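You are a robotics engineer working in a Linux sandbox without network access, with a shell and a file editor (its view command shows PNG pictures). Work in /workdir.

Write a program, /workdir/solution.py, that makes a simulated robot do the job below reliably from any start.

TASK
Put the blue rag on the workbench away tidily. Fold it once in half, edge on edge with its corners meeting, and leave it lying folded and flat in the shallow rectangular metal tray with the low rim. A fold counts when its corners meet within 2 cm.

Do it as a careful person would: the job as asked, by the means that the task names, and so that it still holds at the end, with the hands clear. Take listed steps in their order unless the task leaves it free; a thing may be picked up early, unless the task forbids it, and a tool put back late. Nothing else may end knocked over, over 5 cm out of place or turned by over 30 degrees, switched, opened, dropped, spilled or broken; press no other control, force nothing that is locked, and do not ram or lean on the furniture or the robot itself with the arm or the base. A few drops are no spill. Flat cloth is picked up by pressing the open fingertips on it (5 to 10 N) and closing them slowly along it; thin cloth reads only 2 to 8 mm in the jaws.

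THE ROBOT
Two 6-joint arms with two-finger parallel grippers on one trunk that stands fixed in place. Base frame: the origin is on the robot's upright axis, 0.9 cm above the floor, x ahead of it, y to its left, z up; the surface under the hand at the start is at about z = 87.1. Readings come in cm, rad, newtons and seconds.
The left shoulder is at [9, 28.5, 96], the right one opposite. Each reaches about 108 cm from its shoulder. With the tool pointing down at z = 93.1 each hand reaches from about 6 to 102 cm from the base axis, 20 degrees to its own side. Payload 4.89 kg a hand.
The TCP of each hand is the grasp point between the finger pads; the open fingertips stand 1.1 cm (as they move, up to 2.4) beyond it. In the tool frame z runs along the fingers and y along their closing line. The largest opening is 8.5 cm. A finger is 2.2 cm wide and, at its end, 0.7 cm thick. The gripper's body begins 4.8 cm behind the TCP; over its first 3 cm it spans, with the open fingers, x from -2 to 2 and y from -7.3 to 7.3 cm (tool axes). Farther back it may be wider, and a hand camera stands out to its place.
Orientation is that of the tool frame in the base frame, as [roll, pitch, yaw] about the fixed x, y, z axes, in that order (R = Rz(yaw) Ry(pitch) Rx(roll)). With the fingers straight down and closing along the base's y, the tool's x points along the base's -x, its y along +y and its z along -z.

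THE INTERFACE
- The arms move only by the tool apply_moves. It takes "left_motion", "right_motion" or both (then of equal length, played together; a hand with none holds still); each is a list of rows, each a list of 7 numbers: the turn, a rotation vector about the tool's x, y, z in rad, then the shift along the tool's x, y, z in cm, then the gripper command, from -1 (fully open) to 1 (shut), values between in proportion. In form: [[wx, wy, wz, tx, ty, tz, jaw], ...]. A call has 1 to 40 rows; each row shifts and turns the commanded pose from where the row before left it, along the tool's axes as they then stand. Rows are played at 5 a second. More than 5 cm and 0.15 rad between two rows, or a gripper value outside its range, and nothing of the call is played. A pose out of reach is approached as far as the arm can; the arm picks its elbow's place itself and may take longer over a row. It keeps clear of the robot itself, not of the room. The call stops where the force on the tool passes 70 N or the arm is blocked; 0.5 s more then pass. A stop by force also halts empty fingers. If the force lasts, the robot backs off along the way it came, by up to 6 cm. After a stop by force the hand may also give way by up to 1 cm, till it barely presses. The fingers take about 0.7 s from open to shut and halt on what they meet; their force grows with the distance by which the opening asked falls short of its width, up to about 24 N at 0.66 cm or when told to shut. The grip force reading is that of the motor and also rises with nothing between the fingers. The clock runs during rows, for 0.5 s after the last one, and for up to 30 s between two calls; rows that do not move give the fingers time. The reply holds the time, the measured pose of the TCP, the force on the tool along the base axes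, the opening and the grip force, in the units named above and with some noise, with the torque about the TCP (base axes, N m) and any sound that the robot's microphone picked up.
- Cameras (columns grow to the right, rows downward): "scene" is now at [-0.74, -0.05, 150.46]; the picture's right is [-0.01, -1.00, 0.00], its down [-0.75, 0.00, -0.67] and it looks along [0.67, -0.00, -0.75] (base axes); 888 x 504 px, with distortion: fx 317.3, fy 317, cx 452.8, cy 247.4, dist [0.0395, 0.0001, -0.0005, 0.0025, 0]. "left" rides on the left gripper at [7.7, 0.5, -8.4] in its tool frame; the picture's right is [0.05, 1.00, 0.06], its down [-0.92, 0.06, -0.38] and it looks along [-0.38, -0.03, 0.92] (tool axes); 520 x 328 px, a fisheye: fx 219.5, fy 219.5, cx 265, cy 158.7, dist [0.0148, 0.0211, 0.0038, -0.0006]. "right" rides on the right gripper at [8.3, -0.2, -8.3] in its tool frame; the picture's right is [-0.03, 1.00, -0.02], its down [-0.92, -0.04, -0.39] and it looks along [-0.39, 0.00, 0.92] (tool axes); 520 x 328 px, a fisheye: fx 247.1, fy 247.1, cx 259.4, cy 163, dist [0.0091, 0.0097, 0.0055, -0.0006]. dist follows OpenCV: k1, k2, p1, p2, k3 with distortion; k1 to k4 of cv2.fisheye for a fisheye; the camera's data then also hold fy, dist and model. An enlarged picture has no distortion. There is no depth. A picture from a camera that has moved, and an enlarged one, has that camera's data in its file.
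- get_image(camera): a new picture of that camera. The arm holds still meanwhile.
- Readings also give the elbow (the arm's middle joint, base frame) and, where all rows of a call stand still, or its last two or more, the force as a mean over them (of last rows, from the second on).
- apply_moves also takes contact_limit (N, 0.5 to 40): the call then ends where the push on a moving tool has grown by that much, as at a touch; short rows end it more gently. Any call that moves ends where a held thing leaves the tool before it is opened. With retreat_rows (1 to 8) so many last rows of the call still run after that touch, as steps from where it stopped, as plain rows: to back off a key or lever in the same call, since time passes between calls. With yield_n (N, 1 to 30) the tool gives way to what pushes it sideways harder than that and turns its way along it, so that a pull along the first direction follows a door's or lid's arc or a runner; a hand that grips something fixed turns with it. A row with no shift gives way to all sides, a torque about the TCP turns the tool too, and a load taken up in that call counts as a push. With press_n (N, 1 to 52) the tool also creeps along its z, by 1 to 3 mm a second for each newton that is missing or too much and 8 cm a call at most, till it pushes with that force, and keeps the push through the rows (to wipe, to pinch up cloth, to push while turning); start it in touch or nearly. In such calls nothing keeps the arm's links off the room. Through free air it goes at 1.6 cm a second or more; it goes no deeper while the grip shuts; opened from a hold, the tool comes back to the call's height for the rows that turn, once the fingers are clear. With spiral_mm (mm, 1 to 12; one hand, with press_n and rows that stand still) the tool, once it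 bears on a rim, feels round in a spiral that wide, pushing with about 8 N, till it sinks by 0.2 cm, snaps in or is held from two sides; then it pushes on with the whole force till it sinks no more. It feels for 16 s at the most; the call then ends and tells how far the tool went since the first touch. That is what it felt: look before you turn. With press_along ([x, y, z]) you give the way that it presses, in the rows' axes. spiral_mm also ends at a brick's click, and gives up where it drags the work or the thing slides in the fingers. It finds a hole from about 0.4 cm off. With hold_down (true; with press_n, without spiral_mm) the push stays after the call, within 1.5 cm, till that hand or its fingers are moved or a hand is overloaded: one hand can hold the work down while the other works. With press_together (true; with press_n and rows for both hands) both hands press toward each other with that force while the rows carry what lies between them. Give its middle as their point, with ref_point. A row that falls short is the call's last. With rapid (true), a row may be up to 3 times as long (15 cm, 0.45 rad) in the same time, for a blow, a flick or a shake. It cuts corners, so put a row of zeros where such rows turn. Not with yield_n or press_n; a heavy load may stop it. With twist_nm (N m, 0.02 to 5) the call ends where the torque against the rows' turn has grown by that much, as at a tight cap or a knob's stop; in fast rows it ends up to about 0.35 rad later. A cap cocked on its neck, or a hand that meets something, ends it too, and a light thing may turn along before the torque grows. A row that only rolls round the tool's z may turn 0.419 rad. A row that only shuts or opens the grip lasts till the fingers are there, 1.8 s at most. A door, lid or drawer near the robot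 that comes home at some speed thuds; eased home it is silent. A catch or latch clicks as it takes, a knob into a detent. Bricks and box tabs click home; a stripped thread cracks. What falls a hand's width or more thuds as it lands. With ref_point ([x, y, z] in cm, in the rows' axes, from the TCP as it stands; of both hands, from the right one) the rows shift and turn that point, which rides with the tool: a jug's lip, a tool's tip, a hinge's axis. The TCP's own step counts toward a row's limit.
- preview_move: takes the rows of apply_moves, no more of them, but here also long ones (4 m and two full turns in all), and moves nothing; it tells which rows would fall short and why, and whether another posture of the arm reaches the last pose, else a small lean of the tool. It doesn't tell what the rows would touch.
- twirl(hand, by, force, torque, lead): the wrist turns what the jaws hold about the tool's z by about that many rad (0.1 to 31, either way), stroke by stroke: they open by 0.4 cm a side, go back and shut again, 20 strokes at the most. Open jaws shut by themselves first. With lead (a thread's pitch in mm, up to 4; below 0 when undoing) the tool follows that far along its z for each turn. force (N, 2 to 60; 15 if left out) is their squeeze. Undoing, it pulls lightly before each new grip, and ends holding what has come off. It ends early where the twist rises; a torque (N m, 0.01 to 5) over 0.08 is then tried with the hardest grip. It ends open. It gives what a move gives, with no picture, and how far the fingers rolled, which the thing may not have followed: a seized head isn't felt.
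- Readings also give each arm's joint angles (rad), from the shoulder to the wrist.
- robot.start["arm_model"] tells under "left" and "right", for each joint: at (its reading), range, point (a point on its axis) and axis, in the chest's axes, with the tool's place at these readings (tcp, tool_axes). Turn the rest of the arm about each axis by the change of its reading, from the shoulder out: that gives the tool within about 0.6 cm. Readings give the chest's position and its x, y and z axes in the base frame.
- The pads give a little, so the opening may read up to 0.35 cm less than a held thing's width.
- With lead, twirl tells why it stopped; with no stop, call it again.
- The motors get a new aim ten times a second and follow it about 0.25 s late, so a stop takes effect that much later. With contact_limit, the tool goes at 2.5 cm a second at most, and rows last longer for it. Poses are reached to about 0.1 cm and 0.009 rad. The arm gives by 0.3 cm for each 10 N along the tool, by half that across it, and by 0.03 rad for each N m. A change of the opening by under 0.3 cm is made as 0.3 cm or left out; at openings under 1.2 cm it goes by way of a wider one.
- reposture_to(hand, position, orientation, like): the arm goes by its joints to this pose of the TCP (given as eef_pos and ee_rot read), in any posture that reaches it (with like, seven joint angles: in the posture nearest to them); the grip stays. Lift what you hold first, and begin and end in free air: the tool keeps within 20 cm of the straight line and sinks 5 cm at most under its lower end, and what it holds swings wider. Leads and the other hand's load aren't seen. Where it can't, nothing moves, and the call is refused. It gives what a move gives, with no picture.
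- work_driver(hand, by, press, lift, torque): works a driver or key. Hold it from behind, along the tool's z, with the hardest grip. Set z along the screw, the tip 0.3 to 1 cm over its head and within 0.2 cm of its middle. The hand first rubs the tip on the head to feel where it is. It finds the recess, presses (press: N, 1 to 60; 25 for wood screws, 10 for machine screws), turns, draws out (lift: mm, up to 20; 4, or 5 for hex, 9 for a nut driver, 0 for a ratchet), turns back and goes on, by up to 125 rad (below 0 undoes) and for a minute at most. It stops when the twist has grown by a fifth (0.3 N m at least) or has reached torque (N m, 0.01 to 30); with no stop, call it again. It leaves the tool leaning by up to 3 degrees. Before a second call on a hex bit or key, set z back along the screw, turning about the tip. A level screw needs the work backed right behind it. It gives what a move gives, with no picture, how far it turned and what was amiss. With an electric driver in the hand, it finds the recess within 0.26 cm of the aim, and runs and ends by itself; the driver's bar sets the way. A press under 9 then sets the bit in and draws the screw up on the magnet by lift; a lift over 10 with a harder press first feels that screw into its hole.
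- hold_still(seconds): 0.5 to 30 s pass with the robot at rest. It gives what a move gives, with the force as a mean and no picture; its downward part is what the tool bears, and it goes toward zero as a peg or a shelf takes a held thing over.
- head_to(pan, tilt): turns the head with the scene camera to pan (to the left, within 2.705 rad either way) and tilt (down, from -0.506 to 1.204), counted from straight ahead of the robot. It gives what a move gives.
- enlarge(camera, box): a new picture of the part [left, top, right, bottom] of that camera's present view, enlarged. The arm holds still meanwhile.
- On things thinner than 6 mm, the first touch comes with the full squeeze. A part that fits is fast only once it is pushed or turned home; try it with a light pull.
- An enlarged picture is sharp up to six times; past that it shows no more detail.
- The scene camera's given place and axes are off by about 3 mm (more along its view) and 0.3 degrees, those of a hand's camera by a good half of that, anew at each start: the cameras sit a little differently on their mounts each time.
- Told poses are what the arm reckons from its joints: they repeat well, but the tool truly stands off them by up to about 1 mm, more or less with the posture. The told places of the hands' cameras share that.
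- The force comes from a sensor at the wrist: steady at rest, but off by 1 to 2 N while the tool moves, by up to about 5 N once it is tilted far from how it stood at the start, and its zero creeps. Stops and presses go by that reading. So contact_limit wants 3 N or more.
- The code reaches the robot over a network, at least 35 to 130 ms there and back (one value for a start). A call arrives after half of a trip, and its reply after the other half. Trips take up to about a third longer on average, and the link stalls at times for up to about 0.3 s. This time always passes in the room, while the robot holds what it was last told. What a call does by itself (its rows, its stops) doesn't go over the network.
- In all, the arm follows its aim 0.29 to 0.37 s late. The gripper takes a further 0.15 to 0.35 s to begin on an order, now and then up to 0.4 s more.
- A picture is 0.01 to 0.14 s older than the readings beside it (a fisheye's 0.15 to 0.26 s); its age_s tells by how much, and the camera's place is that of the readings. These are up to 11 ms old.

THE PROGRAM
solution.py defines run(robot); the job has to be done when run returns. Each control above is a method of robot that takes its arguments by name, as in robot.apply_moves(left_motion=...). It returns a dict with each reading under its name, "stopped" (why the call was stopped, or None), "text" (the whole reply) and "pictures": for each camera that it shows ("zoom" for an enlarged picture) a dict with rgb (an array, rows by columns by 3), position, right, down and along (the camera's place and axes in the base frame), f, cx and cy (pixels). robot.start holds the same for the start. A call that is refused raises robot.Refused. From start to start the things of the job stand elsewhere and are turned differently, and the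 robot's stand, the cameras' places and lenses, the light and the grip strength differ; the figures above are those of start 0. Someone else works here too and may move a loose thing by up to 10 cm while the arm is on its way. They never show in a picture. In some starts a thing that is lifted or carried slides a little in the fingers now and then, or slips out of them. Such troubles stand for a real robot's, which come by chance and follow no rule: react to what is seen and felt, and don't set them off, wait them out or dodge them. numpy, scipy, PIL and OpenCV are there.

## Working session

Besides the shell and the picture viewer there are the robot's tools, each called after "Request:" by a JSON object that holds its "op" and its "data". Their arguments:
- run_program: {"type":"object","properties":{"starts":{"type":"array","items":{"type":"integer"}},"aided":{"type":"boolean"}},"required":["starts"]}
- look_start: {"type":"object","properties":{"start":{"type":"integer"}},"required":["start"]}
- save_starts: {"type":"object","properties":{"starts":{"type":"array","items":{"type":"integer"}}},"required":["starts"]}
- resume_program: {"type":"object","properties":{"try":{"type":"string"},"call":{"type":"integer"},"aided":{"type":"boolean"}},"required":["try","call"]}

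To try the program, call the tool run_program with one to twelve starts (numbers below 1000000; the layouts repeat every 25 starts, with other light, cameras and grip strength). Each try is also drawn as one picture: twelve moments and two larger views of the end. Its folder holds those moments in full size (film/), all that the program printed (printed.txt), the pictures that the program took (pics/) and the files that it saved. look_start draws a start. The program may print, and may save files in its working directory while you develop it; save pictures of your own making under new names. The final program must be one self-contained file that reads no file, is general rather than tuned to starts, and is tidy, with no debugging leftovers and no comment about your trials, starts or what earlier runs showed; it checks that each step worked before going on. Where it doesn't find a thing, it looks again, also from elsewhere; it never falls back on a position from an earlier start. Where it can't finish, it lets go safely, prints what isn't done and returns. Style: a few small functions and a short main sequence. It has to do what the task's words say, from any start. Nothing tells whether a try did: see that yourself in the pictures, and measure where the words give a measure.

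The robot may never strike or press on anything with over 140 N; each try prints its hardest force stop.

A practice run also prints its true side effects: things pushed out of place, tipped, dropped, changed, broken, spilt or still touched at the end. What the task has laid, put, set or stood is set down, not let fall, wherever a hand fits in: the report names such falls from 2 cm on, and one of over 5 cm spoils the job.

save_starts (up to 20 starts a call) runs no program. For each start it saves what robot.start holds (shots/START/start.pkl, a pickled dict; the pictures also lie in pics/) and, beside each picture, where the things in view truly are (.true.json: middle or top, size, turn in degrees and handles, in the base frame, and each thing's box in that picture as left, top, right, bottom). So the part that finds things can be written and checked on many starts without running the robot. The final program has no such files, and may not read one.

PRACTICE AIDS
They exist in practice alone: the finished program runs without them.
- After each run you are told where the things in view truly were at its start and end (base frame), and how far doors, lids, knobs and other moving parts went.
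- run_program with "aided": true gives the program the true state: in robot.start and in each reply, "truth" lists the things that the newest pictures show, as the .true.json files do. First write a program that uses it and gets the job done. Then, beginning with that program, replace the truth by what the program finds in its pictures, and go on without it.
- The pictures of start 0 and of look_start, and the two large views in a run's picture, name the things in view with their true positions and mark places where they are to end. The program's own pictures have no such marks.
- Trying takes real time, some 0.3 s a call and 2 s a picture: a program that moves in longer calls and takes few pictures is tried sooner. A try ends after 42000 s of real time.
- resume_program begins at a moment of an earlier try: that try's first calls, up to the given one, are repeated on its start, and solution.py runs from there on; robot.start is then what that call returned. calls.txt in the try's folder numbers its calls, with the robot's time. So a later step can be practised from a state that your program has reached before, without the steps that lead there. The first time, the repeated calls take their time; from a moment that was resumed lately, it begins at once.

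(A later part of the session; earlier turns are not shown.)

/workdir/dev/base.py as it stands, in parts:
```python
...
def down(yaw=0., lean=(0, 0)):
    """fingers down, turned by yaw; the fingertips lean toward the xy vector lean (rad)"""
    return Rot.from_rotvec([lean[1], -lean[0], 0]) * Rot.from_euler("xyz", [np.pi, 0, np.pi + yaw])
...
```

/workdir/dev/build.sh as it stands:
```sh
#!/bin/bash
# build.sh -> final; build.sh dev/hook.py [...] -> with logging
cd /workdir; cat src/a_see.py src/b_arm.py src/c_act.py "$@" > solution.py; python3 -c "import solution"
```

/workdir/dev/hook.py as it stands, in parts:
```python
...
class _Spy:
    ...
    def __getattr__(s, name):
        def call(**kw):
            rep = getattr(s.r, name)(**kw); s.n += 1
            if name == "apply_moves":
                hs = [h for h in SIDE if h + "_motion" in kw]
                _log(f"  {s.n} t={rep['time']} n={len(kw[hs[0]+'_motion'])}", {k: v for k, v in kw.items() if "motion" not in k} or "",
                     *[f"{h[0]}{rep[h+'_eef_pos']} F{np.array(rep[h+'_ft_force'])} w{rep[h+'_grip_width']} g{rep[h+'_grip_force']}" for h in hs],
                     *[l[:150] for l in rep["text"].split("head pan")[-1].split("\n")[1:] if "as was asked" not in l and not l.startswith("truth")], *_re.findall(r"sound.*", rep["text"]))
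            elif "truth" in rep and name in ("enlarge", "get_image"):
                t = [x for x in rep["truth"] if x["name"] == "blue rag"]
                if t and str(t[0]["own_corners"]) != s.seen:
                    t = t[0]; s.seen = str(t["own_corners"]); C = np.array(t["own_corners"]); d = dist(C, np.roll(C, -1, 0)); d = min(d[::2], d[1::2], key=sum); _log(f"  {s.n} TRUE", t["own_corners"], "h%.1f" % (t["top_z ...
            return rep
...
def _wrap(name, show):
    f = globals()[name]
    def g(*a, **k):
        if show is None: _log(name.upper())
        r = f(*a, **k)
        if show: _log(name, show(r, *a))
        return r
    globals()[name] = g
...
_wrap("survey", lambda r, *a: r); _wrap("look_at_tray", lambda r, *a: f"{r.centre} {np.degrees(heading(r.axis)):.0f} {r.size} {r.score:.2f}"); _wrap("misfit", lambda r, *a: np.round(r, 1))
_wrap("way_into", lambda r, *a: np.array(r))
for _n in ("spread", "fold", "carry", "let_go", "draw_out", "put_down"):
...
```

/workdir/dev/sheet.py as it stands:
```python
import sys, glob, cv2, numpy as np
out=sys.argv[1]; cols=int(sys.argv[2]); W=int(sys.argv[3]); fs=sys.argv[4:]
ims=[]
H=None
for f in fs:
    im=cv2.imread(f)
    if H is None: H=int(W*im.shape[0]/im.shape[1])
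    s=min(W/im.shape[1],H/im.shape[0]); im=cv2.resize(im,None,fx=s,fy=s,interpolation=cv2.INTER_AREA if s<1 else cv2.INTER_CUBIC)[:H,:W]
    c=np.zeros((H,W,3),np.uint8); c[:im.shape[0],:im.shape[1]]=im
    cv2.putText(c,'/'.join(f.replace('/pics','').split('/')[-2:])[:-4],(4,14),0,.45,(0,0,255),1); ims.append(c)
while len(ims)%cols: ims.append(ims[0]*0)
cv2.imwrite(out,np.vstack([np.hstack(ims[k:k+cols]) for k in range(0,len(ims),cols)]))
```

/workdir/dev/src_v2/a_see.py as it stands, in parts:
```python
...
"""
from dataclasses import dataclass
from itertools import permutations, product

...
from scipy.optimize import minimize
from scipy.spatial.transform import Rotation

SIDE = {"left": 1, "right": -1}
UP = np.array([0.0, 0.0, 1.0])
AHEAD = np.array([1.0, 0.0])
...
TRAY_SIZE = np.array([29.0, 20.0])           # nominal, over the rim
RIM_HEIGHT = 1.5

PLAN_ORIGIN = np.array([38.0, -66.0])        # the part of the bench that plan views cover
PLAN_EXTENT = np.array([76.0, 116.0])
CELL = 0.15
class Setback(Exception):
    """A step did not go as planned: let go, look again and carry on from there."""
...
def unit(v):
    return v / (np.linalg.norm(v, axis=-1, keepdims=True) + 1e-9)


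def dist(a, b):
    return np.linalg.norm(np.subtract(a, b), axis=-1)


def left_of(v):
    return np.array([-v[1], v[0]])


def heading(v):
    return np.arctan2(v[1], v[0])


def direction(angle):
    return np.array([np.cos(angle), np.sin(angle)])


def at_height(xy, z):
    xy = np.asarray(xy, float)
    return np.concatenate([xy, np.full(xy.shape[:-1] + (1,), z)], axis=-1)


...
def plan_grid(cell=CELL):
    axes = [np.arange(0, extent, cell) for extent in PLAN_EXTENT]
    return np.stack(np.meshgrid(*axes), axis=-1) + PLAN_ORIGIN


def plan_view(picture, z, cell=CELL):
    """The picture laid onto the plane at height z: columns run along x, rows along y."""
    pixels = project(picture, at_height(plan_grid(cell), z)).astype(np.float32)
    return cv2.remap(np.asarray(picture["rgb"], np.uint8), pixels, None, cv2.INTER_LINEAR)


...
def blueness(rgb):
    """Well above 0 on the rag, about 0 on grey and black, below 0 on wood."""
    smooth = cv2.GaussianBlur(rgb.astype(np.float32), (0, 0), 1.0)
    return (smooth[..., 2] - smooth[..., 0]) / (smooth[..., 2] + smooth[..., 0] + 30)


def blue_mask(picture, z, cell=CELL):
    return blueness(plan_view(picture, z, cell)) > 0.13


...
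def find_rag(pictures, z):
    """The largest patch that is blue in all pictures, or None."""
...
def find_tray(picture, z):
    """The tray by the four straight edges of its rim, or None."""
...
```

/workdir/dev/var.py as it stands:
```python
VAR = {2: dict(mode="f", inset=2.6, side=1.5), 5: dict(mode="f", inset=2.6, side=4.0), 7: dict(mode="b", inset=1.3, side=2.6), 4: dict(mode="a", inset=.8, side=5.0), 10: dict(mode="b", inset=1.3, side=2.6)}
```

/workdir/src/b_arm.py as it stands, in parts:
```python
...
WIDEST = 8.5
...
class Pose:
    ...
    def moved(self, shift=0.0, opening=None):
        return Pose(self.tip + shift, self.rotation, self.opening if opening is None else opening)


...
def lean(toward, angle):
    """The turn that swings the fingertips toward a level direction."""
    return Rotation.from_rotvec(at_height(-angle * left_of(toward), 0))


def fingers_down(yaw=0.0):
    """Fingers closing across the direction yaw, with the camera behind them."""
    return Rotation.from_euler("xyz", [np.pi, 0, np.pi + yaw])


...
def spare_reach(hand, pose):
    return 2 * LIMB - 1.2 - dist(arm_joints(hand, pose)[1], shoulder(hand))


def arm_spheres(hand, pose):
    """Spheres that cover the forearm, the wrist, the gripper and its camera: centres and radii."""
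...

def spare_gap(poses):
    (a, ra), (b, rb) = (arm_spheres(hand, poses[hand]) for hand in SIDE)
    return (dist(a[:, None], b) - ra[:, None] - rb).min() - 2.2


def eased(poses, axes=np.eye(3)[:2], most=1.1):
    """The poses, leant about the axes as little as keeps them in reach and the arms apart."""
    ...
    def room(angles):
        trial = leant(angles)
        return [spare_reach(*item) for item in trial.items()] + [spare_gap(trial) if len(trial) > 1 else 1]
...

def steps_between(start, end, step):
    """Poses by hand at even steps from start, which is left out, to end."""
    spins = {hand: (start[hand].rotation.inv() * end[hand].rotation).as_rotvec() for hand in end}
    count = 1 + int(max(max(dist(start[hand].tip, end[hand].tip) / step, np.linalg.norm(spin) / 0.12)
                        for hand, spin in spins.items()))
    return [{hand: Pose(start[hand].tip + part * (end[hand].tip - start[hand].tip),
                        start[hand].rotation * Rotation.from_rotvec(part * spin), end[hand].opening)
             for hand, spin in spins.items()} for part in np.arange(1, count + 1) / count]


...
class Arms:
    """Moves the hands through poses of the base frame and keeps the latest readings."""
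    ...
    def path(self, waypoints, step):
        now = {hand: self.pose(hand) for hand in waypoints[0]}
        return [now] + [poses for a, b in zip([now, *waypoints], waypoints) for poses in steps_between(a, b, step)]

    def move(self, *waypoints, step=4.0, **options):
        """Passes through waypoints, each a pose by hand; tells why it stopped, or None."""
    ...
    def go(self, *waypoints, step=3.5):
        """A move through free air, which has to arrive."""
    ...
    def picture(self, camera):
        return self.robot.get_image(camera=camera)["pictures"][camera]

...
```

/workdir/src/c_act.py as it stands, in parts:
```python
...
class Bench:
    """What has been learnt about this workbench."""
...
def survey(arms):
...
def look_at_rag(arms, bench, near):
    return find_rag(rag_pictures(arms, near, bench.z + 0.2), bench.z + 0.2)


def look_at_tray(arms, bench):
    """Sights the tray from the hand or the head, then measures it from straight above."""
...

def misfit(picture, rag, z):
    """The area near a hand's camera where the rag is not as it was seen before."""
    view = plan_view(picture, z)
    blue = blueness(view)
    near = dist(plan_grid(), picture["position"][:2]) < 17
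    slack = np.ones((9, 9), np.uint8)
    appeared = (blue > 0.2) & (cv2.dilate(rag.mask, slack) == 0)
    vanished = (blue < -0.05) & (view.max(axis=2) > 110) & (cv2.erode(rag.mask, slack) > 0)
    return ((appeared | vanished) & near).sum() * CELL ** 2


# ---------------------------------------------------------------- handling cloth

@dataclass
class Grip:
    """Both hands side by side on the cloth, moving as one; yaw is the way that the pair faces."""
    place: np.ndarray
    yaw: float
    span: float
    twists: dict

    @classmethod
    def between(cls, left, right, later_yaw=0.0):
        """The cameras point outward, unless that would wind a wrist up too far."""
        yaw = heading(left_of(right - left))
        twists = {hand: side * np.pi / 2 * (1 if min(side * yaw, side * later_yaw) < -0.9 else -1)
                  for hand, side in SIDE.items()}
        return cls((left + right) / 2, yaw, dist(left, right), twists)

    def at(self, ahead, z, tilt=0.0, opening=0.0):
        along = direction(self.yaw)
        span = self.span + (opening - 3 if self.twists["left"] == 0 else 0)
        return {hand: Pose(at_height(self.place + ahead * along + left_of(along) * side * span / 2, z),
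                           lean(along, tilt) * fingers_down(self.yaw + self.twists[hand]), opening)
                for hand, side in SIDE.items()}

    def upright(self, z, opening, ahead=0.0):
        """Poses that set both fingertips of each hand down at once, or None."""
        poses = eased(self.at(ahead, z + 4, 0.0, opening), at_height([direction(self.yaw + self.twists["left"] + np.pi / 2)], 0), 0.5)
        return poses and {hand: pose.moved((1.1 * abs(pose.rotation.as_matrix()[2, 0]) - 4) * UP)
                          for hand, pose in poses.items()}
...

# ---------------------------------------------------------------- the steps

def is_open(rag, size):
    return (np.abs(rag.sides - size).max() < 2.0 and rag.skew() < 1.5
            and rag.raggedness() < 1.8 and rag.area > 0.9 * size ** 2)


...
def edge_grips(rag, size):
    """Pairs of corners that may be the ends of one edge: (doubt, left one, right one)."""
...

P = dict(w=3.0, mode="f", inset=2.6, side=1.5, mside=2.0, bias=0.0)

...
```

View /workdir/dev/s.png

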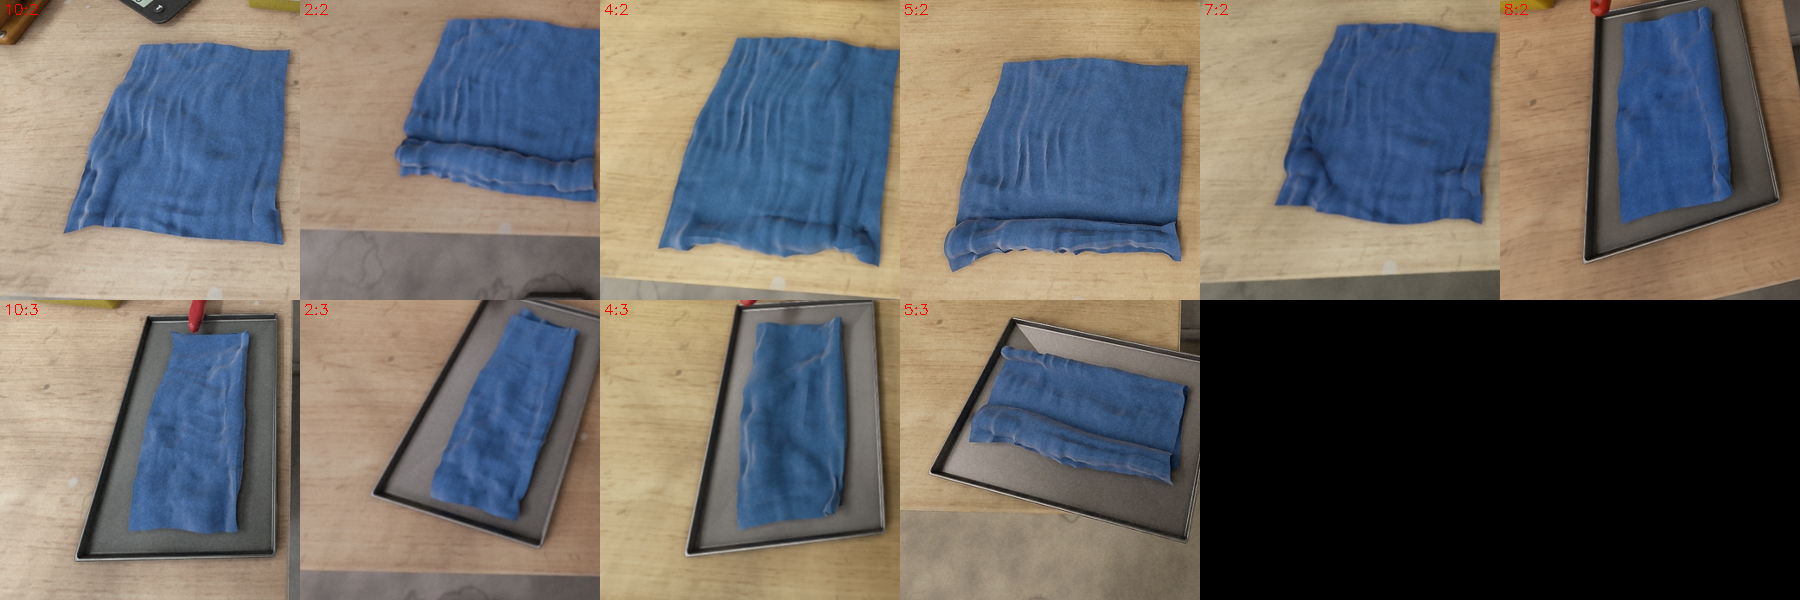

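View /workdir/runs/011_start10/film.png

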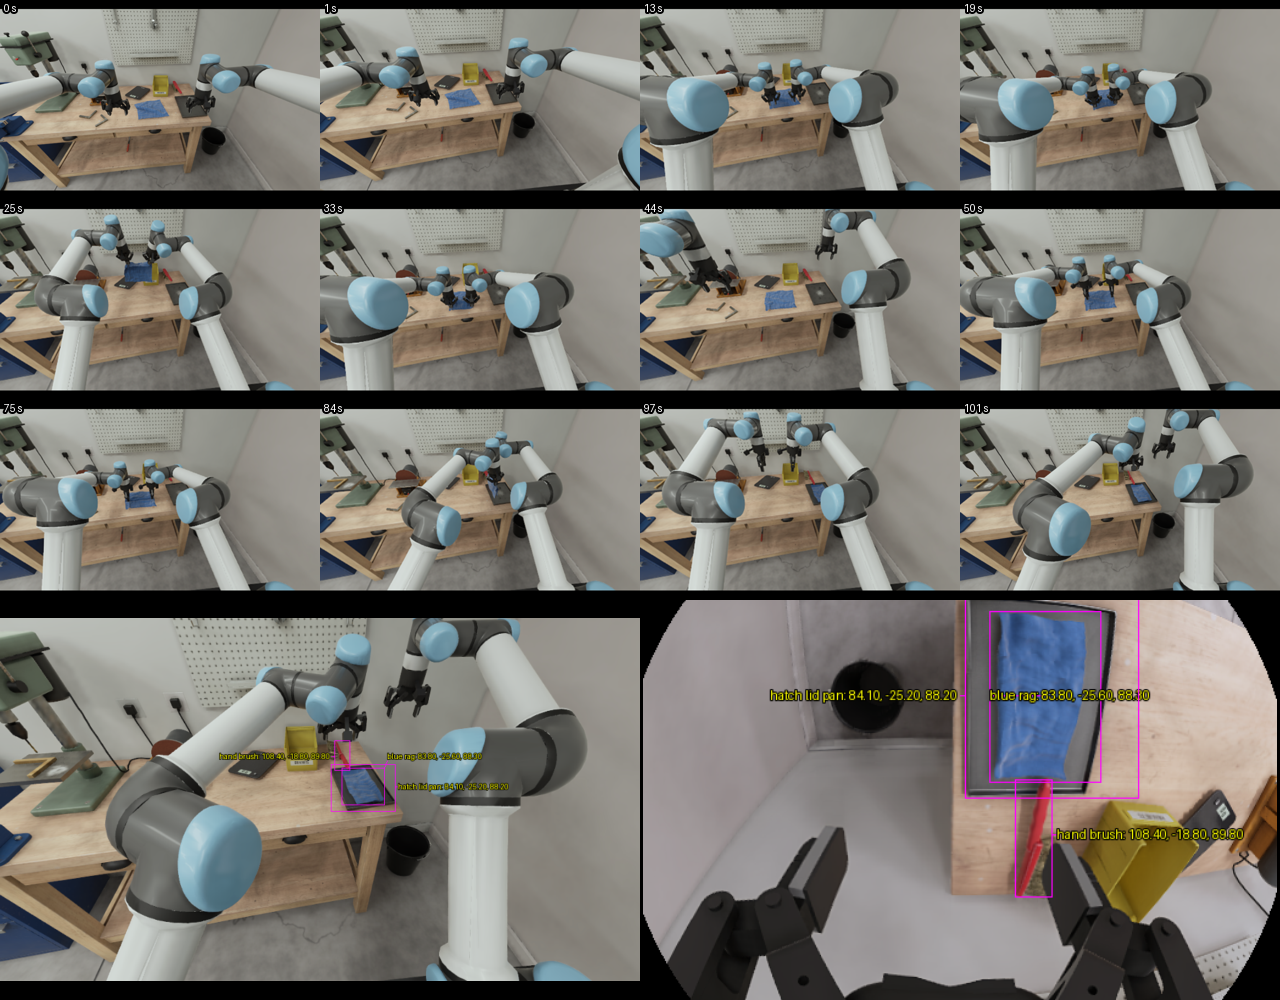

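```bash
cd /workdir
python3 - <<'E'
import json,glob,numpy as np,pickle
np.set_printoptions(precision=1,suppress=True)
for k in range(13):
    T=[t for f in glob.glob(f'shots/{k}/pics/*.true.json') for t in (lambda j:j['things'] if isinstance(j,dict) else j)(json.load(open(f)))]
    t=[t for t in T if t['name']=='hatch lid pan' and 'top' in t][0]
    b=[t for t in T if t['name']=='hand brush']; bn=[t for t in T if t['name']=='parts bin']
    if k==0: print(b[:1],bn[:1],sorted({t['name'] for t in T}))
    a=np.radians(t['yaw']); R=np.array([[np.cos(a),np.sin(a)],[-np.sin(a),np.cos(a)]])
    if not b: print(k,'no brush'); continue
    b=b[0]; c=np.array(b.get('middle',b.get('centre'))); y=np.radians(b['yaw']); tip=c[:2]-np.array([np.cos(y),np.sin(y)])*b['size'][0]/2
    print(k,t['top'],t['yaw'],'brush',c,b['yaw'],b['size'],'tip in tray',R@(tip-t['top'][:2]), 'bin', bn and (bn[0].get('middle'),bn[0]['yaw']))
E
ls data; ls runs/011_start10/pics | tr '\n' ' '
```

```text
[] [] ['blue rag', 'hatch lid pan', 'parts scale tare button', 'rough welded bracket', 'sander switch', 'sanding disc']
0 no brush
1 no brush
2 no brush
3 no brush
4 no brush
5 no brush
6 no brush
7 no brush
8 no brush
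9 no brush
10 no brush
11 [74.4, -27.7, 88.2] 6.0 brush [101.7 -19.8  91.9] 0.0 [28.4, 3.6, 7.8] tip in tray [13.9  6.5] bin []
12 no brush
D_11.pkl
D_26.pkl
D_27.pkl
D_29.pkl
D_30.pkl
D_31.pkl
D_32.pkl
D_34.pkl
D_35.pkl
D_37.pkl
000_left.json 000_left.png 000_right.json 000_right.png 000_scene.json 000_scene.png 002_scene.json 002_scene.png 003_left.json 003_left.png 004_right.json 004_right.png 006_left.json 006_left.png 007_zoom.json 007_zoom.png 008_right.json 008_right.png 009_zoom.json 009_zoom.png 012_left.json 012_left.png 013_zoom.json 013_zoom.png 014_right.json 014_right.png 015_zoom.json 015_zoom.png 017_left.json 017_left.png 018_zoom.json 018_zoom.png 019_right.json 019_right.png 020_zoom.json 020_zoom.png 024_left.json 024_left.png 025_right.json 025_right.png 037_left.json 037_left.png 038_zoom.json 038_zoom.png 039_right.json 039_right.png 040_zoom.json 040_zoom.png 041_right.json 041_right.png 044_right.json 044_right.png 045_zoom.json 045_zoom.png 049_left.json 049_left.png 050_right.json 050_right.png 062_left.json 062_left.png 063_zoom.json 063_zoom.png 064_right.json 064_right.png 065_zoom.json 065_zoom.png 
```

```bash
cd /workdir && python3 - <<'E'
import json,glob,numpy as np,pickle
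exec(open('src/a_see.py').read())
np.set_printoptions(precision=1,suppress=True)
ims=[]
for f in sorted(glob.glob('data/*.pkl')):
    D=pickle.load(open(f,'rb'))
    if not ims: print(type(D), list(D) if isinstance(D,dict) else [type(d) for d in D])
    def walk(o):
        if isinstance(o,dict):
            if 'name' in o or 'rgb' in o: yield o
            else:
                for v in o.values(): yield from walk(v)
        elif isinstance(o,(list,tuple)):
            for v in o: yield from walk(v)
    A=list(walk(D)); T=[a for a in A if 'name' in a and 'rgb' not in a]; Pq=[a for a in A if 'rgb' in a]
    t=[t for t in T if t['name']=='hatch lid pan' and 'top' in t][0]
    b=[t for t in T if t['name']=='hand brush']; bn=[t for t in T if t['name']=='parts bin']
    a=np.radians(t['yaw']); R=np.array([[np.cos(a),np.sin(a)],[-np.sin(a),np.cos(a)]])
    p=min([p for p in Pq if p.get('model')=='fisheye'],key=lambda p:dist(p['position'][:2],np.array(t['top'][:2])-[8,0]))
    ims.append(np.ascontiguousarray(p['rgb'][::-1,::-1,::-1][:,80:440]))
    if not b: print(f,'no brush'); continue
    b=b[0]; c=np.array(b.get('middle',b.get('centre'))); y=np.radians(b['yaw']); tip=c[:2]-np.array([np.cos(y),np.sin(y)])*b['size'][0]/2
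    print(f,t['top'],t['yaw'],'brush',c,b['yaw'],b['size'],'tip in tray',R@(tip-t['top'][:2]), 'bin', bn and (bn[0].get('middle'),bn[0]['size']))
cv2.imwrite('dev/s.png',np.vstack([np.hstack(ims[:5]),np.hstack(ims[5:])]))
E
```

```text
<class 'dict'> ['truth', 'head', 'scene', 'left', 'right', 'right2', 'tray']
data/D_11.pkl [74.4, -27.7, 88.2] 6.0 brush [101.7 -19.8  91.9] 0.0 [28.4, 3.6, 7.8] tip in tray [13.9  6.5] bin (None, [15.0, 23.5, 12.5])
data/D_26.pkl [70.7, -35.1, 88.1] -10.0 brush [ 96.2 -31.   91.8] -2.0 [28.4, 3.6, 7.8] tip in tray [10.3  6.5] bin (None, [15.0, 23.5, 12.5])
data/D_27.pkl [74.3, -24.0, 88.3] -11.0 brush [ 99.4 -14.   92.1] 6.0 [28.4, 3.6, 7.8] tip in tray [ 9.2 10.5] bin (None, [15.0, 23.5, 12.5])
data/D_29.pkl [75.2, -28.2, 87.6] 7.0 brush [ 99.5 -20.5  91.3] 2.0 [28.4, 3.6, 7.8] tip in tray [10.9  5.9] bin (None, [15.0, 23.5, 12.5])
data/D_30.pkl [68.8, -31.9, 88.6] 80.0 brush [102.5 -23.8  92.3] 5.0 [28.4, 3.6, 7.8] tip in tray [ 10.2 -18.1] bin (None, [15.0, 23.5, 12.5])
data/D_31.pkl [76.0, -33.2, 89.1] -74.0 brush [104.9 -28.   92.8] 2.0 [28.4, 3.6, 7.8] tip in tray [-0.5 15.4] bin (None, [15.0, 23.5, 12.5])
data/D_32.pkl [77.2, -22.4, 87.4] 3.0 brush [103.4 -11.9  91.1] 10.0 [28.4, 3.6, 7.8] tip in tray [12.6  7.4] bin (None, [15.0, 23.5, 12.5])
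data/D_34.pkl [73.4, -28.9, 87.9] -79.0 brush [103.  -24.7  91.6] 2.0 [28.4, 3.6, 7.8] tip in tray [-0.7 15.8] bin (None, [15.0, 23.5, 12.5])
data/D_35.pkl [84.1, -25.2, 87.6] 7.0 brush [108.1 -17.1  91.3] 8.0 [28.4, 3.6, 7.8] tip in tray [10.6  4.9] bin (None, [15.0, 23.5, 12.5])
data/D_37.pkl [68.2, -28.3, 87.5] -23.0 brush [102.8 -27.8  91.3] 0.0 [28.4, 3.6, 7.8] tip in tray [18.6  8.4] bin (None, [15.0, 23.5, 12.5])
```

View /workdir/dev/s.png

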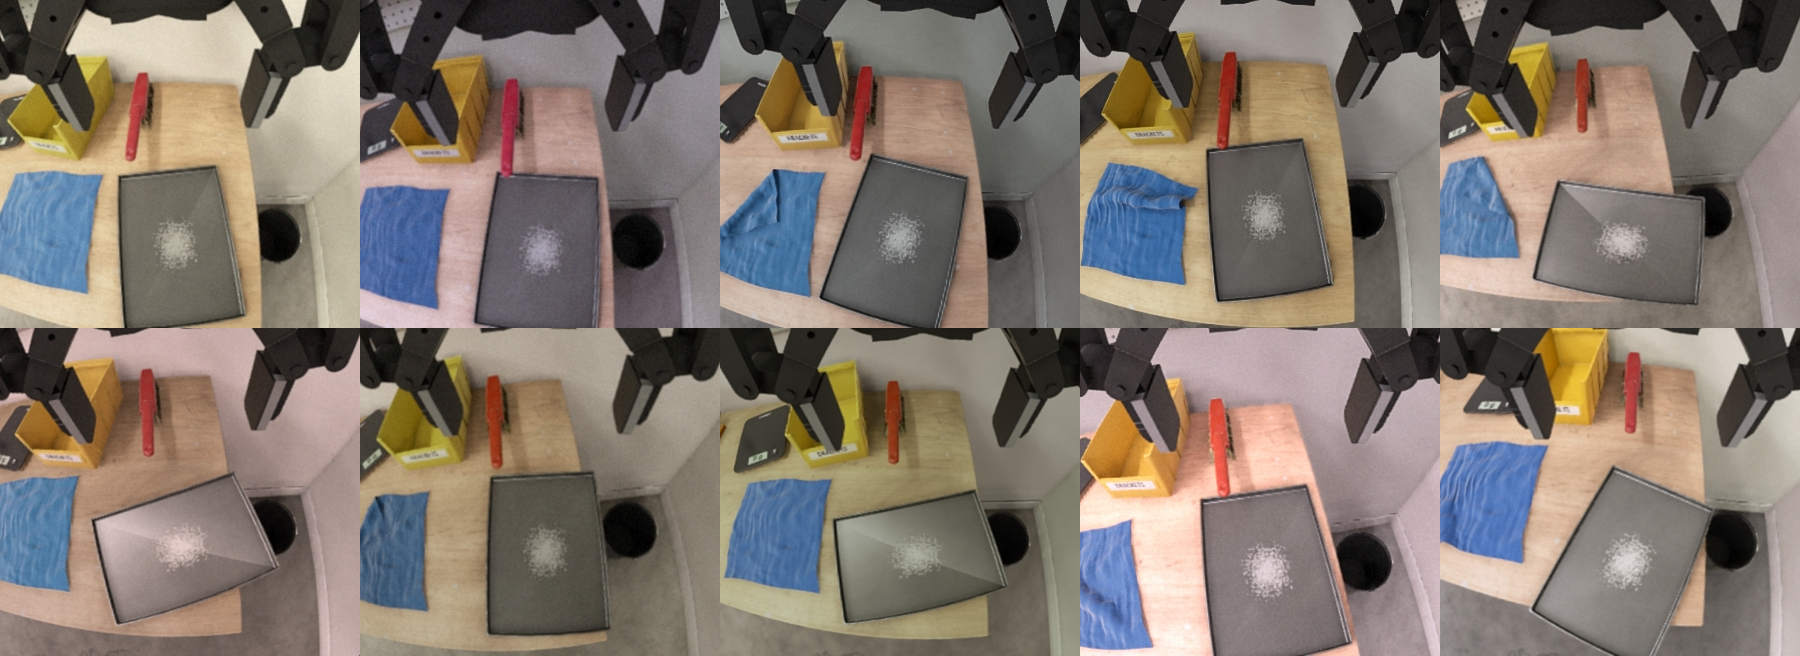

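```bash
cd /workdir
ls runs/011_start7/pics/*.png | tail -4; ls runs/011_start7/pics/*.png | grep -v zoom | sed -n 11,12p; python3 dev/sheet.py dev/s.png 2 520 $(ls runs/011_start7/pics/*.png | grep -v zoom | sed -n 11,12p) $(ls runs/011_start7/pics/*.png | tail -2)
```

```text
runs/011_start7/pics/037_right.png
runs/011_start7/pics/038_zoom.png
runs/011_start7/pics/042_left.png
runs/011_start7/pics/043_right.png
runs/011_start7/pics/019_left.png
runs/011_start7/pics/020_right.png
```

View /workdir/dev/s.png

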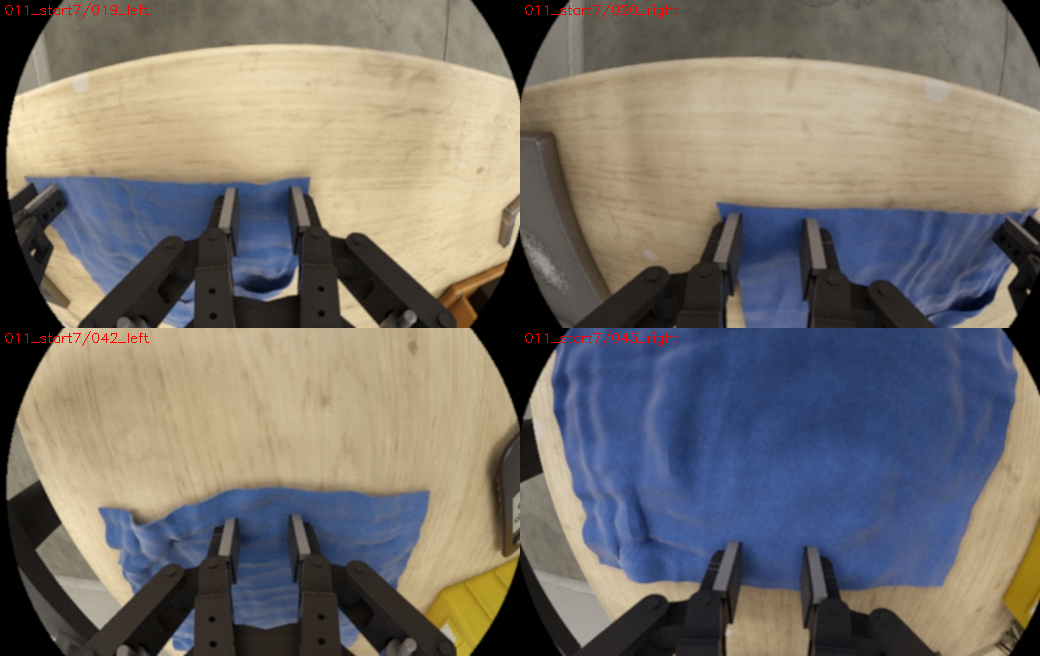

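```bash
cd /workdir && cat > dev/pic.py <<'E'
import json,cv2,numpy as np
def load(f):
    j=json.load(open(f[:-4]+'.json')); j=j.get('camera',j) if 'position' not in j else j
    j['rgb']=cv2.imread(f)[...,::-1].copy(); return j
E
python3 - <<'E'
import pickle,sys
sys.path.insert(0,'dev'); from pic import load
exec(open('src/a_see.py').read())
L=pickle.load(open('runs/011_start7/looks.pkl','rb')); rag=find_rag(L[2][0],L[2][2])
ims=[]
for f in ('042_left','043_right'):
    p=load(f'runs/011_start7/pics/{f}.png'); view=plan_view(p,87.4); blue=blueness(view)
    near = dist(plan_grid(), p["position"][:2]) < 17; slack=np.ones((9,9),np.uint8)
    a=(blue > 0.2) & (cv2.dilate(rag.mask, slack) == 0)&near; v=(blue < -0.05) & (view.max(axis=2) > 110) & (cv2.erode(rag.mask, slack) > 0)&near
    print(a.sum()*CELL**2,v.sum()*CELL**2, view[v].mean(0), blue[v].min() if v.any() else 0, np.percentile(blue[near&(rag.mask==0)],[10,50,90]))
E
```

```text
0.5175 2.0925 [128.97849462 118.43010753 107.60215054] -0.13235445 [-0.16310934 -0.1067328   0.        ]
24.4575 0.0 [nan nan nan] 0 [-0.17292239  0.          0.23026627]<stdin>:10: RuntimeWarning: Mean of empty slice.
numpy/_core/_methods.py:136: RuntimeWarning: invalid value encountered in divide
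  ret = um.true_divide(
```

```bash
cd /workdir && python3 - <<'E'
s=open('src/a_see.py').read()
s=s.replace('''RIM_HEIGHT = 1.5
''','''RIM_HEIGHT = 1.5
HANDLE_HEIGHT = 6.5                          # of a hand brush that stands on its bristles
''')
s=s.rstrip()+'''


def find_brush(picture, z):
    """Points on the red brush's back and handle, which may reach out over the tray."""
    cell = 0.6
    red, green, _ = cv2.split(plan_view(picture, z + HANDLE_HEIGHT, cell).astype(np.float32))
    mask = ndimage.binary_opening((red - green) / (red + green + 30) > 0.3, np.ones((2, 2)))
    return at_height(plan_grid(cell)[mask], z + HANDLE_HEIGHT)


'''
s=s.replace("from scipy.spatial.transform","from scipy.spatial.distance import cdist\nfrom scipy.spatial.transform")
open('src/a_see.py','w').write(s)

s=open('src/b_arm.py').read()
a=s.index("def spare_gap"); b=s.index("def steps_between")
s=s[:a]+'''def room(poses):
    """What is to spare in reach, between the arms, and in height over the fingertips."""
    spheres = [arm_spheres(hand, pose) for hand, pose in poses.items()]
    spare = [spare_reach(hand, pose) for hand, pose in poses.items()]
    spare += [(c[:, 2] - r).min() - pose.tip[2] - 2 for (c, r), pose in zip(spheres, poses.values())]
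    return spare + [(cdist(a, b) - ra[:, None] - rb).min() - 2.2
                    for (a, ra), (b, rb) in combinations(spheres, 2)]


def eased(poses, axes=np.eye(3)[:2], most=1.1):
    """The poses, leant about the axes as little as leaves room everywhere, or None."""
    def leant(angles):
        spins = Rotation.from_rotvec(angles.reshape(len(poses), -1) @ axes)
        return {hand: Pose(pose.tip, spin * pose.rotation, pose.opening)
                for (hand, pose), spin in zip(poses.items(), spins)}
    if min(room(poses)) > -0.3:
        return poses
    count = len(poses) * len(axes)
    best = minimize(lambda a: a @ a, np.zeros(count), method="SLSQP", bounds=[(-most, most)] * count,
                    constraints={"type": "ineq", "fun": lambda a: room(leant(a))},
                    tol=1e-3, options={"maxiter": 15})
    return leant(best.x) if min(room(leant(best.x))) > -0.3 else None


'''+s[b:]
open('src/b_arm.py','w').write(s)
s=open('src/a_see.py').read().replace("import permutations, product","import combinations, permutations, product"); open('src/a_see.py','w').write(s)

s=open('src/c_act.py').read()
a=s.index("def misfit"); b=s.index("# ---------------------------------------------------------------- the steps")
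s=s[:a]+'''def misfit(picture, rag, z):
    """The area near a hand's camera where the rag is not as it was seen before."""
    view = plan_view(picture, z)
    near = dist(plan_grid(), picture["position"][:2]) < 17
    slack = np.ones((9, 9), np.uint8)
    appeared = (blueness(view) > 0.2) & blue_mask(picture, z + 2.5) & (cv2.dilate(rag.mask, slack) == 0)
    vanished = (blueness(view) < -0.05) & (view.max(axis=2) > 110) & (cv2.erode(rag.mask, slack) > 0)
    return ((appeared | vanished) & near).sum() * CELL ** 2


# ---------------------------------------------------------------- handling cloth

PINCH = 3.0   # the opening from which the fingers gather the cloth


@dataclass
class Pair:
    """Both hands side by side, moving as one; yaw is the way that the pair faces.

    A hand with no twist closes along the line between the hands, a twisted one across it.
    """
    place: np.ndarray
    yaw: float
    span: float
    twists: tuple = (0.0, 0.0)

    @classmethod
    def between(cls, left, right):
        return cls((left + right) / 2, heading(left_of(right - left)), dist(left, right))

    def at(self, ahead, z, tilt=0.0, opening=0.0, aside=0.0):
        along = direction(self.yaw)
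        span = self.span - (0 if any(self.twists) else PINCH - opening)   # the inner fingers stay put
        return {hand: Pose(at_height(self.place + ahead * along + (aside + side * span / 2) * left_of(along), z),
                           lean(along, tilt) * fingers_down(self.yaw + twist), opening)
                for (hand, side), twist in zip(SIDE.items(), self.twists)}

    def standing(self, ahead, z, opening):
        """Poses that set both fingertips of each hand down at once, or None."""
        closing = left_of(direction(self.yaw + self.twists[0]))
        poses = eased(self.at(ahead, z + 4, 0.0, opening), at_height([closing], 0), 0.5)
        return poses and {hand: pose.moved((1.1 * abs(pose.rotation.as_matrix()[2, 0]) - 4) * UP)
                          for hand, pose in poses.items()}

    def swing(self, place, yaw, z):
        """Waypoints to another place and yaw, on which the hands keep their distance."""
        count = 2 + int(abs(yaw - self.yaw) / 0.1)
        return [replace(self, place=p, yaw=y).at(0, z)
                for p, y in zip(np.linspace(self.place, place, count), np.linspace(self.yaw, yaw, count))]


def shifted(poses, shift=0.0, opening=None):
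    return {hand: pose.moved(shift, opening) for hand, pose in poses.items()}


def pinch(arms, bench, rag, pair):
    """Presses the fingertips on the rag and shuts them slowly, so that it rises between them."""
    poses = pair.standing(0, bench.z, PINCH)
    arms.go(shifted(poses, 18 * UP), shifted(poses, 3 * UP))
    if not arms.move(shifted(poses, -2 * UP), step=0.4, contact_limit=4):
        raise Setback("the fingers felt no bench")
    above = np.mean([arms.pose(hand).tip[2] - pose.tip[2] for hand, pose in poses.items()])
    if above > 1.4:
        raise Setback("a hand met something above the rag")
    if max(misfit(arms.picture(hand), rag, bench.z) for hand in SIDE) > 25:
        raise Setback("the rag has moved")
    bench.z += above
    openings = [PINCH] * 5 + [2.6, 2.15, 1.7, 1.25, 0, 0]
    arms.move(*(pair.standing(0, bench.z, opening) for opening in openings), press_n=P["force"])
    if not all(map(arms.holds, SIDE)):
        raise Setback("the fingers caught no cloth")


def carry(arms, *waypoints, step=1.3):
    arms.go(*waypoints, step=step)
    if not all(map(arms.holds, SIDE)):
        raise Setback("the rag slipped out")


'''+s[b:]
a=s.index("P = dict(")
s=s[:a]+'''P = dict(force=7, inset=1.2, side=2.5, mside=2.0, bias=0.3, tilt=0.5, ltilt=0.3)


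def spread(arms, bench, rag):
    """Hangs the rag from two neighbouring corners, so that it falls open, and lays it out."""
    size = bench.rag_size
    for doubt, left, right in sorted(edge_grips(rag, size), key=lambda grip: grip[0]):
        across = unit(left - right)
        inward = -left_of(across)
        pair = Pair.between(left + P["inset"] * inward - P["side"] * across, right + P["inset"] * inward + P["side"] * across)
        if pair.standing(0, bench.z, 0):
            break
    else:
        raise Setback("no two corners of the rag can be taken")
    pinch(arms, bench, rag, pair)
    z, hang, tilt = bench.z, size - 1.5, P["tilt"]
    hem = replace(pair, place=bench.spot + AHEAD * (size / 2 - 1.5), yaw=0.0)
    raised = replace(pair, place=pair.place + 6 * direction(pair.yaw) - 3 * AHEAD)
    carry(arms, pair.at(3, z + 10), *raised.swing(hem.place - 6 * AHEAD, 0.0, z + hang + 3), step=2)
    carry(arms, hem.at(1, z + hang + 1, tilt), hem.at(-3, z + hang - 3, tilt), hem.at(-12, z + hang - 10, tilt),
          hem.at(1 - hang, z + 3, 0.2), hem.at(-1.5 - hang, z + 0.7))
    openings = [0] * 5 + [1.3, 1.8, 2.3, 2.8, 3.3, 3.8, 3.8, 3.8]
    arms.move(*(hem.standing(-1.5 - hang, z + 0.2, opening) for opening in openings), press_n=5)
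    poses = {hand: arms.pose(hand) for hand in SIDE}
    arms.go(shifted(poses, 4 * UP), shifted(poses, 14 * UP))
    return bench.spot - 3 * AHEAD


def way_down(pair, tray, floor, hang, yaw, way, aside):
    """Waypoints on which the doubled rag's hems land first, and the rest is paid out and towed in.

    It is lowered so far aside, along the tray, and only towed to the middle once it lies low.
    """
    last = np.clip(aside, -0.8, 0.8)
    tow = max(1.5, 1.2 * abs(aside - last))
    t = P["ltilt"]
    points = [(-3 - tow, hang + 4, 0.0, aside), (-2 - tow, hang + 1.5, 0.2, aside),
              (1.5 - tow, hang - 1.5, t, aside), (hang - 0.5 - tow, 3, t, aside), (hang, 0.9, t, last)]
    over = replace(pair, place=tray.centre, yaw=yaw)
    return [over.at(way * (on - hang / 2 - 0.7), floor + up, -way * tilt, 0.0, side) for on, up, tilt, side in points]


def clearance(waypoints, trailing, floor, hang, brush):
    """How near the hands and the hanging rag come to the brush on the way down."""
    gaps = [np.inf]
    for poses in (p for a, b in zip(waypoints, waypoints[1:]) for p in steps_between(a, b, 1.5)):
        left, right = (poses[hand].tip for hand in SIDE)
        top = np.linspace(left + 2.5 * unit(left - right), right + 2.5 * unit(right - left), 12)
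        drop = min(hang, left[2] - floor)
        cloth = np.linspace(top, top + at_height(trailing * (hang - drop), -drop), 8).reshape(-1, 3)
        for centres, radii in [(cloth, 0.5), *(arm_spheres(*item) for item in poses.items())]:
            gaps.append((cdist(brush, centres) - radii).min(initial=np.inf))
    return min(gaps)


def plan_landing(pair, tray, brush, bench):
    """The yaw, way and sidestep that keep clear of the brush with the least leaning."""
    floor, hang = bench.z + 0.35, bench.rag_size / 2 - PINCH / 2
    plans = []
    for sign, way in product((1, -1), repeat=2):
        yaw = heading(sign * left_of(tray.axis))
        held = pair if any(pair.twists) else replace(pair, twists=twists_for(pair.yaw, yaw))
        if abs(yaw) > 2.4 or np.abs(yaw + np.array(held.twists)).max() > 2.8:
            continue
        for aside in (0, 1.5, -1.5, 2.5, -2.5, 3.5, -3.5, 4.5, -4.5, 6, -6):
            wanted = way_down(held, tray, floor, hang, yaw, way, aside)
            found = [eased(poses) for poses in wanted]
            if all(found):
                leaning = max((a[hand].rotation.inv() * b[hand].rotation).magnitude()
                              for a, b in zip(wanted, found) for hand in SIDE)
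                lack = max(0, 1.8 - clearance(found, -way * direction(yaw), floor, hang, brush))
                plans.append((leaning + 0.1 * abs(yaw) + 0.05 * abs(aside) + lack, yaw, way, aside))
            if all(found) and not lack:
                break
    if not plans:
        raise Setback("the tray is out of reach")
    return min(plans)


def twists_for(*yaws):
    """The cameras point outward, unless that would wind a wrist up too far."""
    return tuple(side * np.pi / 2 * (1 if min(side * yaw for yaw in yaws) < -0.9 else -1) for side in SIDE.values())


def fold(arms, bench, rag, tray):
    """Lifts the open rag by both ends of its midline and lays the doubled halves in the tray."""
    brush = find_brush(arms.picture("right"), bench.z)
    near_right, far_right, far_left, near_left = rag.quad
    left, right = (near_left + far_left) / 2, (near_right + far_right) / 2
    across = unit(left - right)
    pair = Pair.between(left - P["mside"] * across, right + P["mside"] * across)
    _, yaw, way, aside = plan_landing(pair, tray, brush, bench)
    pair = replace(pair, place=pair.place - way * P["bias"] * direction(pair.yaw), twists=twists_for(pair.yaw, yaw))
    if not pair.standing(0, bench.z, 0):
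        raise Setback("the rag's midline is out of reach")
    pinch(arms, bench, rag, pair)
    floor, hang = bench.z + 0.35, bench.rag_size / 2 - PINCH / 2
    waypoints = way_down(pair, tray, floor, hang, yaw, way, aside)
    first = np.mean([pose.tip for pose in waypoints[0].values()], axis=0)
    carry(arms, *pair.swing(first[:2], yaw, first[2]), step=2)
    for hand in SIDE:
        find_tray(arms.picture(hand), bench.z)
    carry(arms, *waypoints)
    poses = {hand: arms.pose(hand) for hand in SIDE}
    on = at_height(way * direction(yaw), 0)
    arms.go(shifted(poses, 0.3 * on + 0.6 * UP, 2.2))
    arms.go(shifted(poses, 1.3 * on + 4 * UP, 2.2), shifted(poses, 1.3 * on + 14 * UP, 2.2), step=1.8)
    arms.go(replace(pair, yaw=0.0).at(0, floor + 25, 0.0, WIDEST))
    return tray.centre


def run(robot):
    arms = Arms(robot)
    bench = survey(arms)
    rag = look_at_rag(arms, bench, bench.spot)
    if not is_open(rag, bench.rag_size):
        rag = look_at_rag(arms, bench, spread(arms, bench, rag))
    rag = look_at_rag(arms, bench, fold(arms, bench, rag, look_at_tray(arms, bench)))
'''
open('src/c_act.py','w').write(s)
s=open('dev/hook.py').read()
s=s.replace('_wrap("way_into", lambda r, *a: np.array(r))','_wrap("plan_landing", lambda r, *a: np.round(r, 2).tolist()); _wrap("find_brush", lambda r, *a: len(r) and (len(r), r[np.argmin(r[:, 0])])); _wrap("find_tray", lambda r, *a: r and f"{r.centre} {np.degrees(heading(r.axis)):.0f} {r.size} {r.score:.2f}")')
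s=s.replace('''            elif "truth" in rep and name in ("enlarge", "get_image"):''','''            if "truth" in rep:''')
open('dev/hook.py','w').write(s)
E
dev/build.sh dev/hook.py; cat > dev/t1.py <<'E'
import sys,time,pickle,glob
sys.path.insert(0,'.'); exec(open('src/a_see.py').read()+open('src/b_arm.py').read()+open('src/c_act.py').read())
np.set_printoptions(precision=1,suppress=True)
def walk(o):
    if isinstance(o,dict):
        if 'name' in o or 'rgb' in o: yield o
        else:
            for v in o.values(): yield from walk(v)
    elif isinstance(o,(list,tuple)):
        for v in o: yield from walk(v)
for f in sorted(glob.glob('data/*.pkl')):
    A=list(walk(pickle.load(open(f,'rb')))); T=[a for a in A if 'name' in a and 'rgb' not in a]; Pq=[a for a in A if 'rgb' in a]
    t=[t for t in T if t['name']=='hatch lid pan' and 'top' in t][0]; b=[t for t in T if t['name']=='hand brush'][0]; r=[t for t in T if t['name']=='blue rag'][0]
    p=min([p for p in Pq if p.get('model')=='fisheye'],key=lambda p:dist(p['position'][:2],np.array(t['top'][:2])-[8,0]))
    z=t['top'][2]-.1; B=find_brush(p,z); y=np.radians(b['yaw']); tip=np.array(b.get('middle',b.get('centre'))[:2])-direction(y)*14.2
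    tray=find_tray(p,z); c=np.mean(r['own_corners'],0)[:2]; t0=time.time()
    plan=plan_landing(Pair(c,0.,19.5),tray,B,Bench(z,c))
    print(f,len(B),B[np.argmin(B[:,0])],np.ptp(B[:,1]).round(1),tip,np.round(plan,2).tolist(),round(time.time()-t0,1))
E
python3 dev/t1.py
```

```text
Traceback (most recent call last):
  File "/workdir/dev/t1.py", line 17, in <module>
    plan=plan_landing(Pair(c,0.,19.5),tray,B,Bench(z,c))
  File "<string>", line 657, in plan_landing
NameError: name 'replace' is not defined
```

```bash
cd /workdir && sed -i 's/from dataclasses import dataclass/from dataclasses import dataclass, replace/' src/a_see.py && dev/build.sh dev/hook.py && python3 dev/t1.py
```

```text
data/D_11.pkl 172 [ 88.4 -21.   94.6] 3.0 [ 87.5 -19.8] [0.65, 1.68, -1.0, 0.0] 2.8
data/D_26.pkl 194 [ 82.4 -31.2  94.5] 3.6 [ 82.  -30.5] [0.88, 1.41, -1.0, 4.5] 7.7
data/D_27.pkl 208 [ 86.  -16.2  94.7] 4.2 [ 85.3 -15.5] [0.56, 1.38, -1.0, 4.5] 5.4
data/D_29.pkl 900 [83.  23.4 94. ] 72.6 [ 85.3 -21. ] [0.83, 1.69, 1.0, 1.5] 4.4
data/D_30.pkl 171 [ 89.  -25.8  95. ] 3.6 [ 88.4 -25. ] [0.48, -0.17, 1.0, 0.0] 0.1
data/D_31.pkl 173 [ 91.4 -29.4  95.5] 60.6 [ 90.7 -28.5] [0.47, 0.31, 1.0, 0.0] 0.2
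data/D_32.pkl 169 [ 90.2 -15.   93.8] 5.4 [ 89.4 -14.4] [0.59, 1.61, -1.0, 1.5] 2.6
data/D_34.pkl 161 [ 89.6 -25.8  94.3] 2.4 [ 88.8 -25.2] [0.33, 0.21, 1.0, 0.0] 0.1
data/D_35.pkl 134 [ 94.4 -19.8  94. ] 4.2 [ 94.  -19.1] [1.04, 1.68, -1.0, 4.5] 8.3
data/D_37.pkl 171 [ 89.  -28.8  93.9] 2.4 [ 88.6 -27.8] [0.22, 1.17, -1.0, 0.0] 2.6
```

```bash
cd /workdir && python3 - <<'E'
s=open('src/c_act.py').read()
s=s.replace('''        for centres, radii in [(cloth, 0.5), *(arm_spheres(*item) for item in poses.items())]:''','''        fingers = np.concatenate([np.linspace(p.tip, p.tip - p.rotation.apply(9 * UP), 7) for p in poses.values()])
        for centres, radii in [(cloth, 0.5), (fingers, 3), *(arm_spheres(*item) for item in poses.items())]:''')
s=s.replace('''            if all(found) and not lack:
                break''','''            if not lack if all(found) else not aside:
                break''')
open('src/c_act.py','w').write(s)
E
dev/build.sh dev/hook.py; python3 dev/t1.py | cut -d' ' -f1,9- | tr '\n' ';'
cat > dev/m.sh <<'E'
#!/bin/bash
# m.sh NNN : truth before the last pinch, after it, hanging, at the end
for d in /workdir/runs/$1_start${2:-*}; do f=$d/log.txt; echo "== ${d##*/} $(grep VAR $f) $(grep "plan_landing\|misfit" $f | tr '\n' ' '|sed 's/misfit//g')"; tac $f | awk '/^FOLD/{w=1} w&&/TRUE/{print;exit}'; awk '/^FOLD/{w=1} w' $f | awk '/press_n/{print substr($0,28); w=1; n=0; next} w&&/TRUE/&&n++<2; w&&/find_tray/'; grep TRUE $f | tail -1; done
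E
chmod +x dev/m.sh
```

```text
data/D_11.pkl 3.0 [ 87.5 -19.8] [0.65, 1.68, -1.0, 0.0] 0.5;data/D_26.pkl [ 82.  -30.5] [0.88, 1.41, -1.0, 4.5] 2.4;data/D_27.pkl 4.2 [ 85.3 -15.5] [0.56, 1.38, -1.0, 4.5] 3.1;data/D_29.pkl [ 85.3 -21. ] [0.87, 1.69, -1.0, 3.5] 2.2;data/D_30.pkl ] 3.6 [ 88.4 -25. ] [0.48, -0.17, 1.0, 0.0] 0.1;data/D_31.pkl [ 90.7 -28.5] [0.47, 0.31, 1.0, 0.0] 0.2;data/D_32.pkl 5.4 [ 89.4 -14.4] [0.59, 1.61, -1.0, 1.5] 1.8;data/D_34.pkl [ 88.8 -25.2] [0.33, 0.21, 1.0, 0.0] 0.1;data/D_35.pkl 4.2 [ 94.  -19.1] [1.04, 1.68, -1.0, 4.5] 1.4;data/D_37.pkl 2.4 [ 88.6 -27.8] [0.22, 1.17, -1.0, 0.0] 0.6;
```

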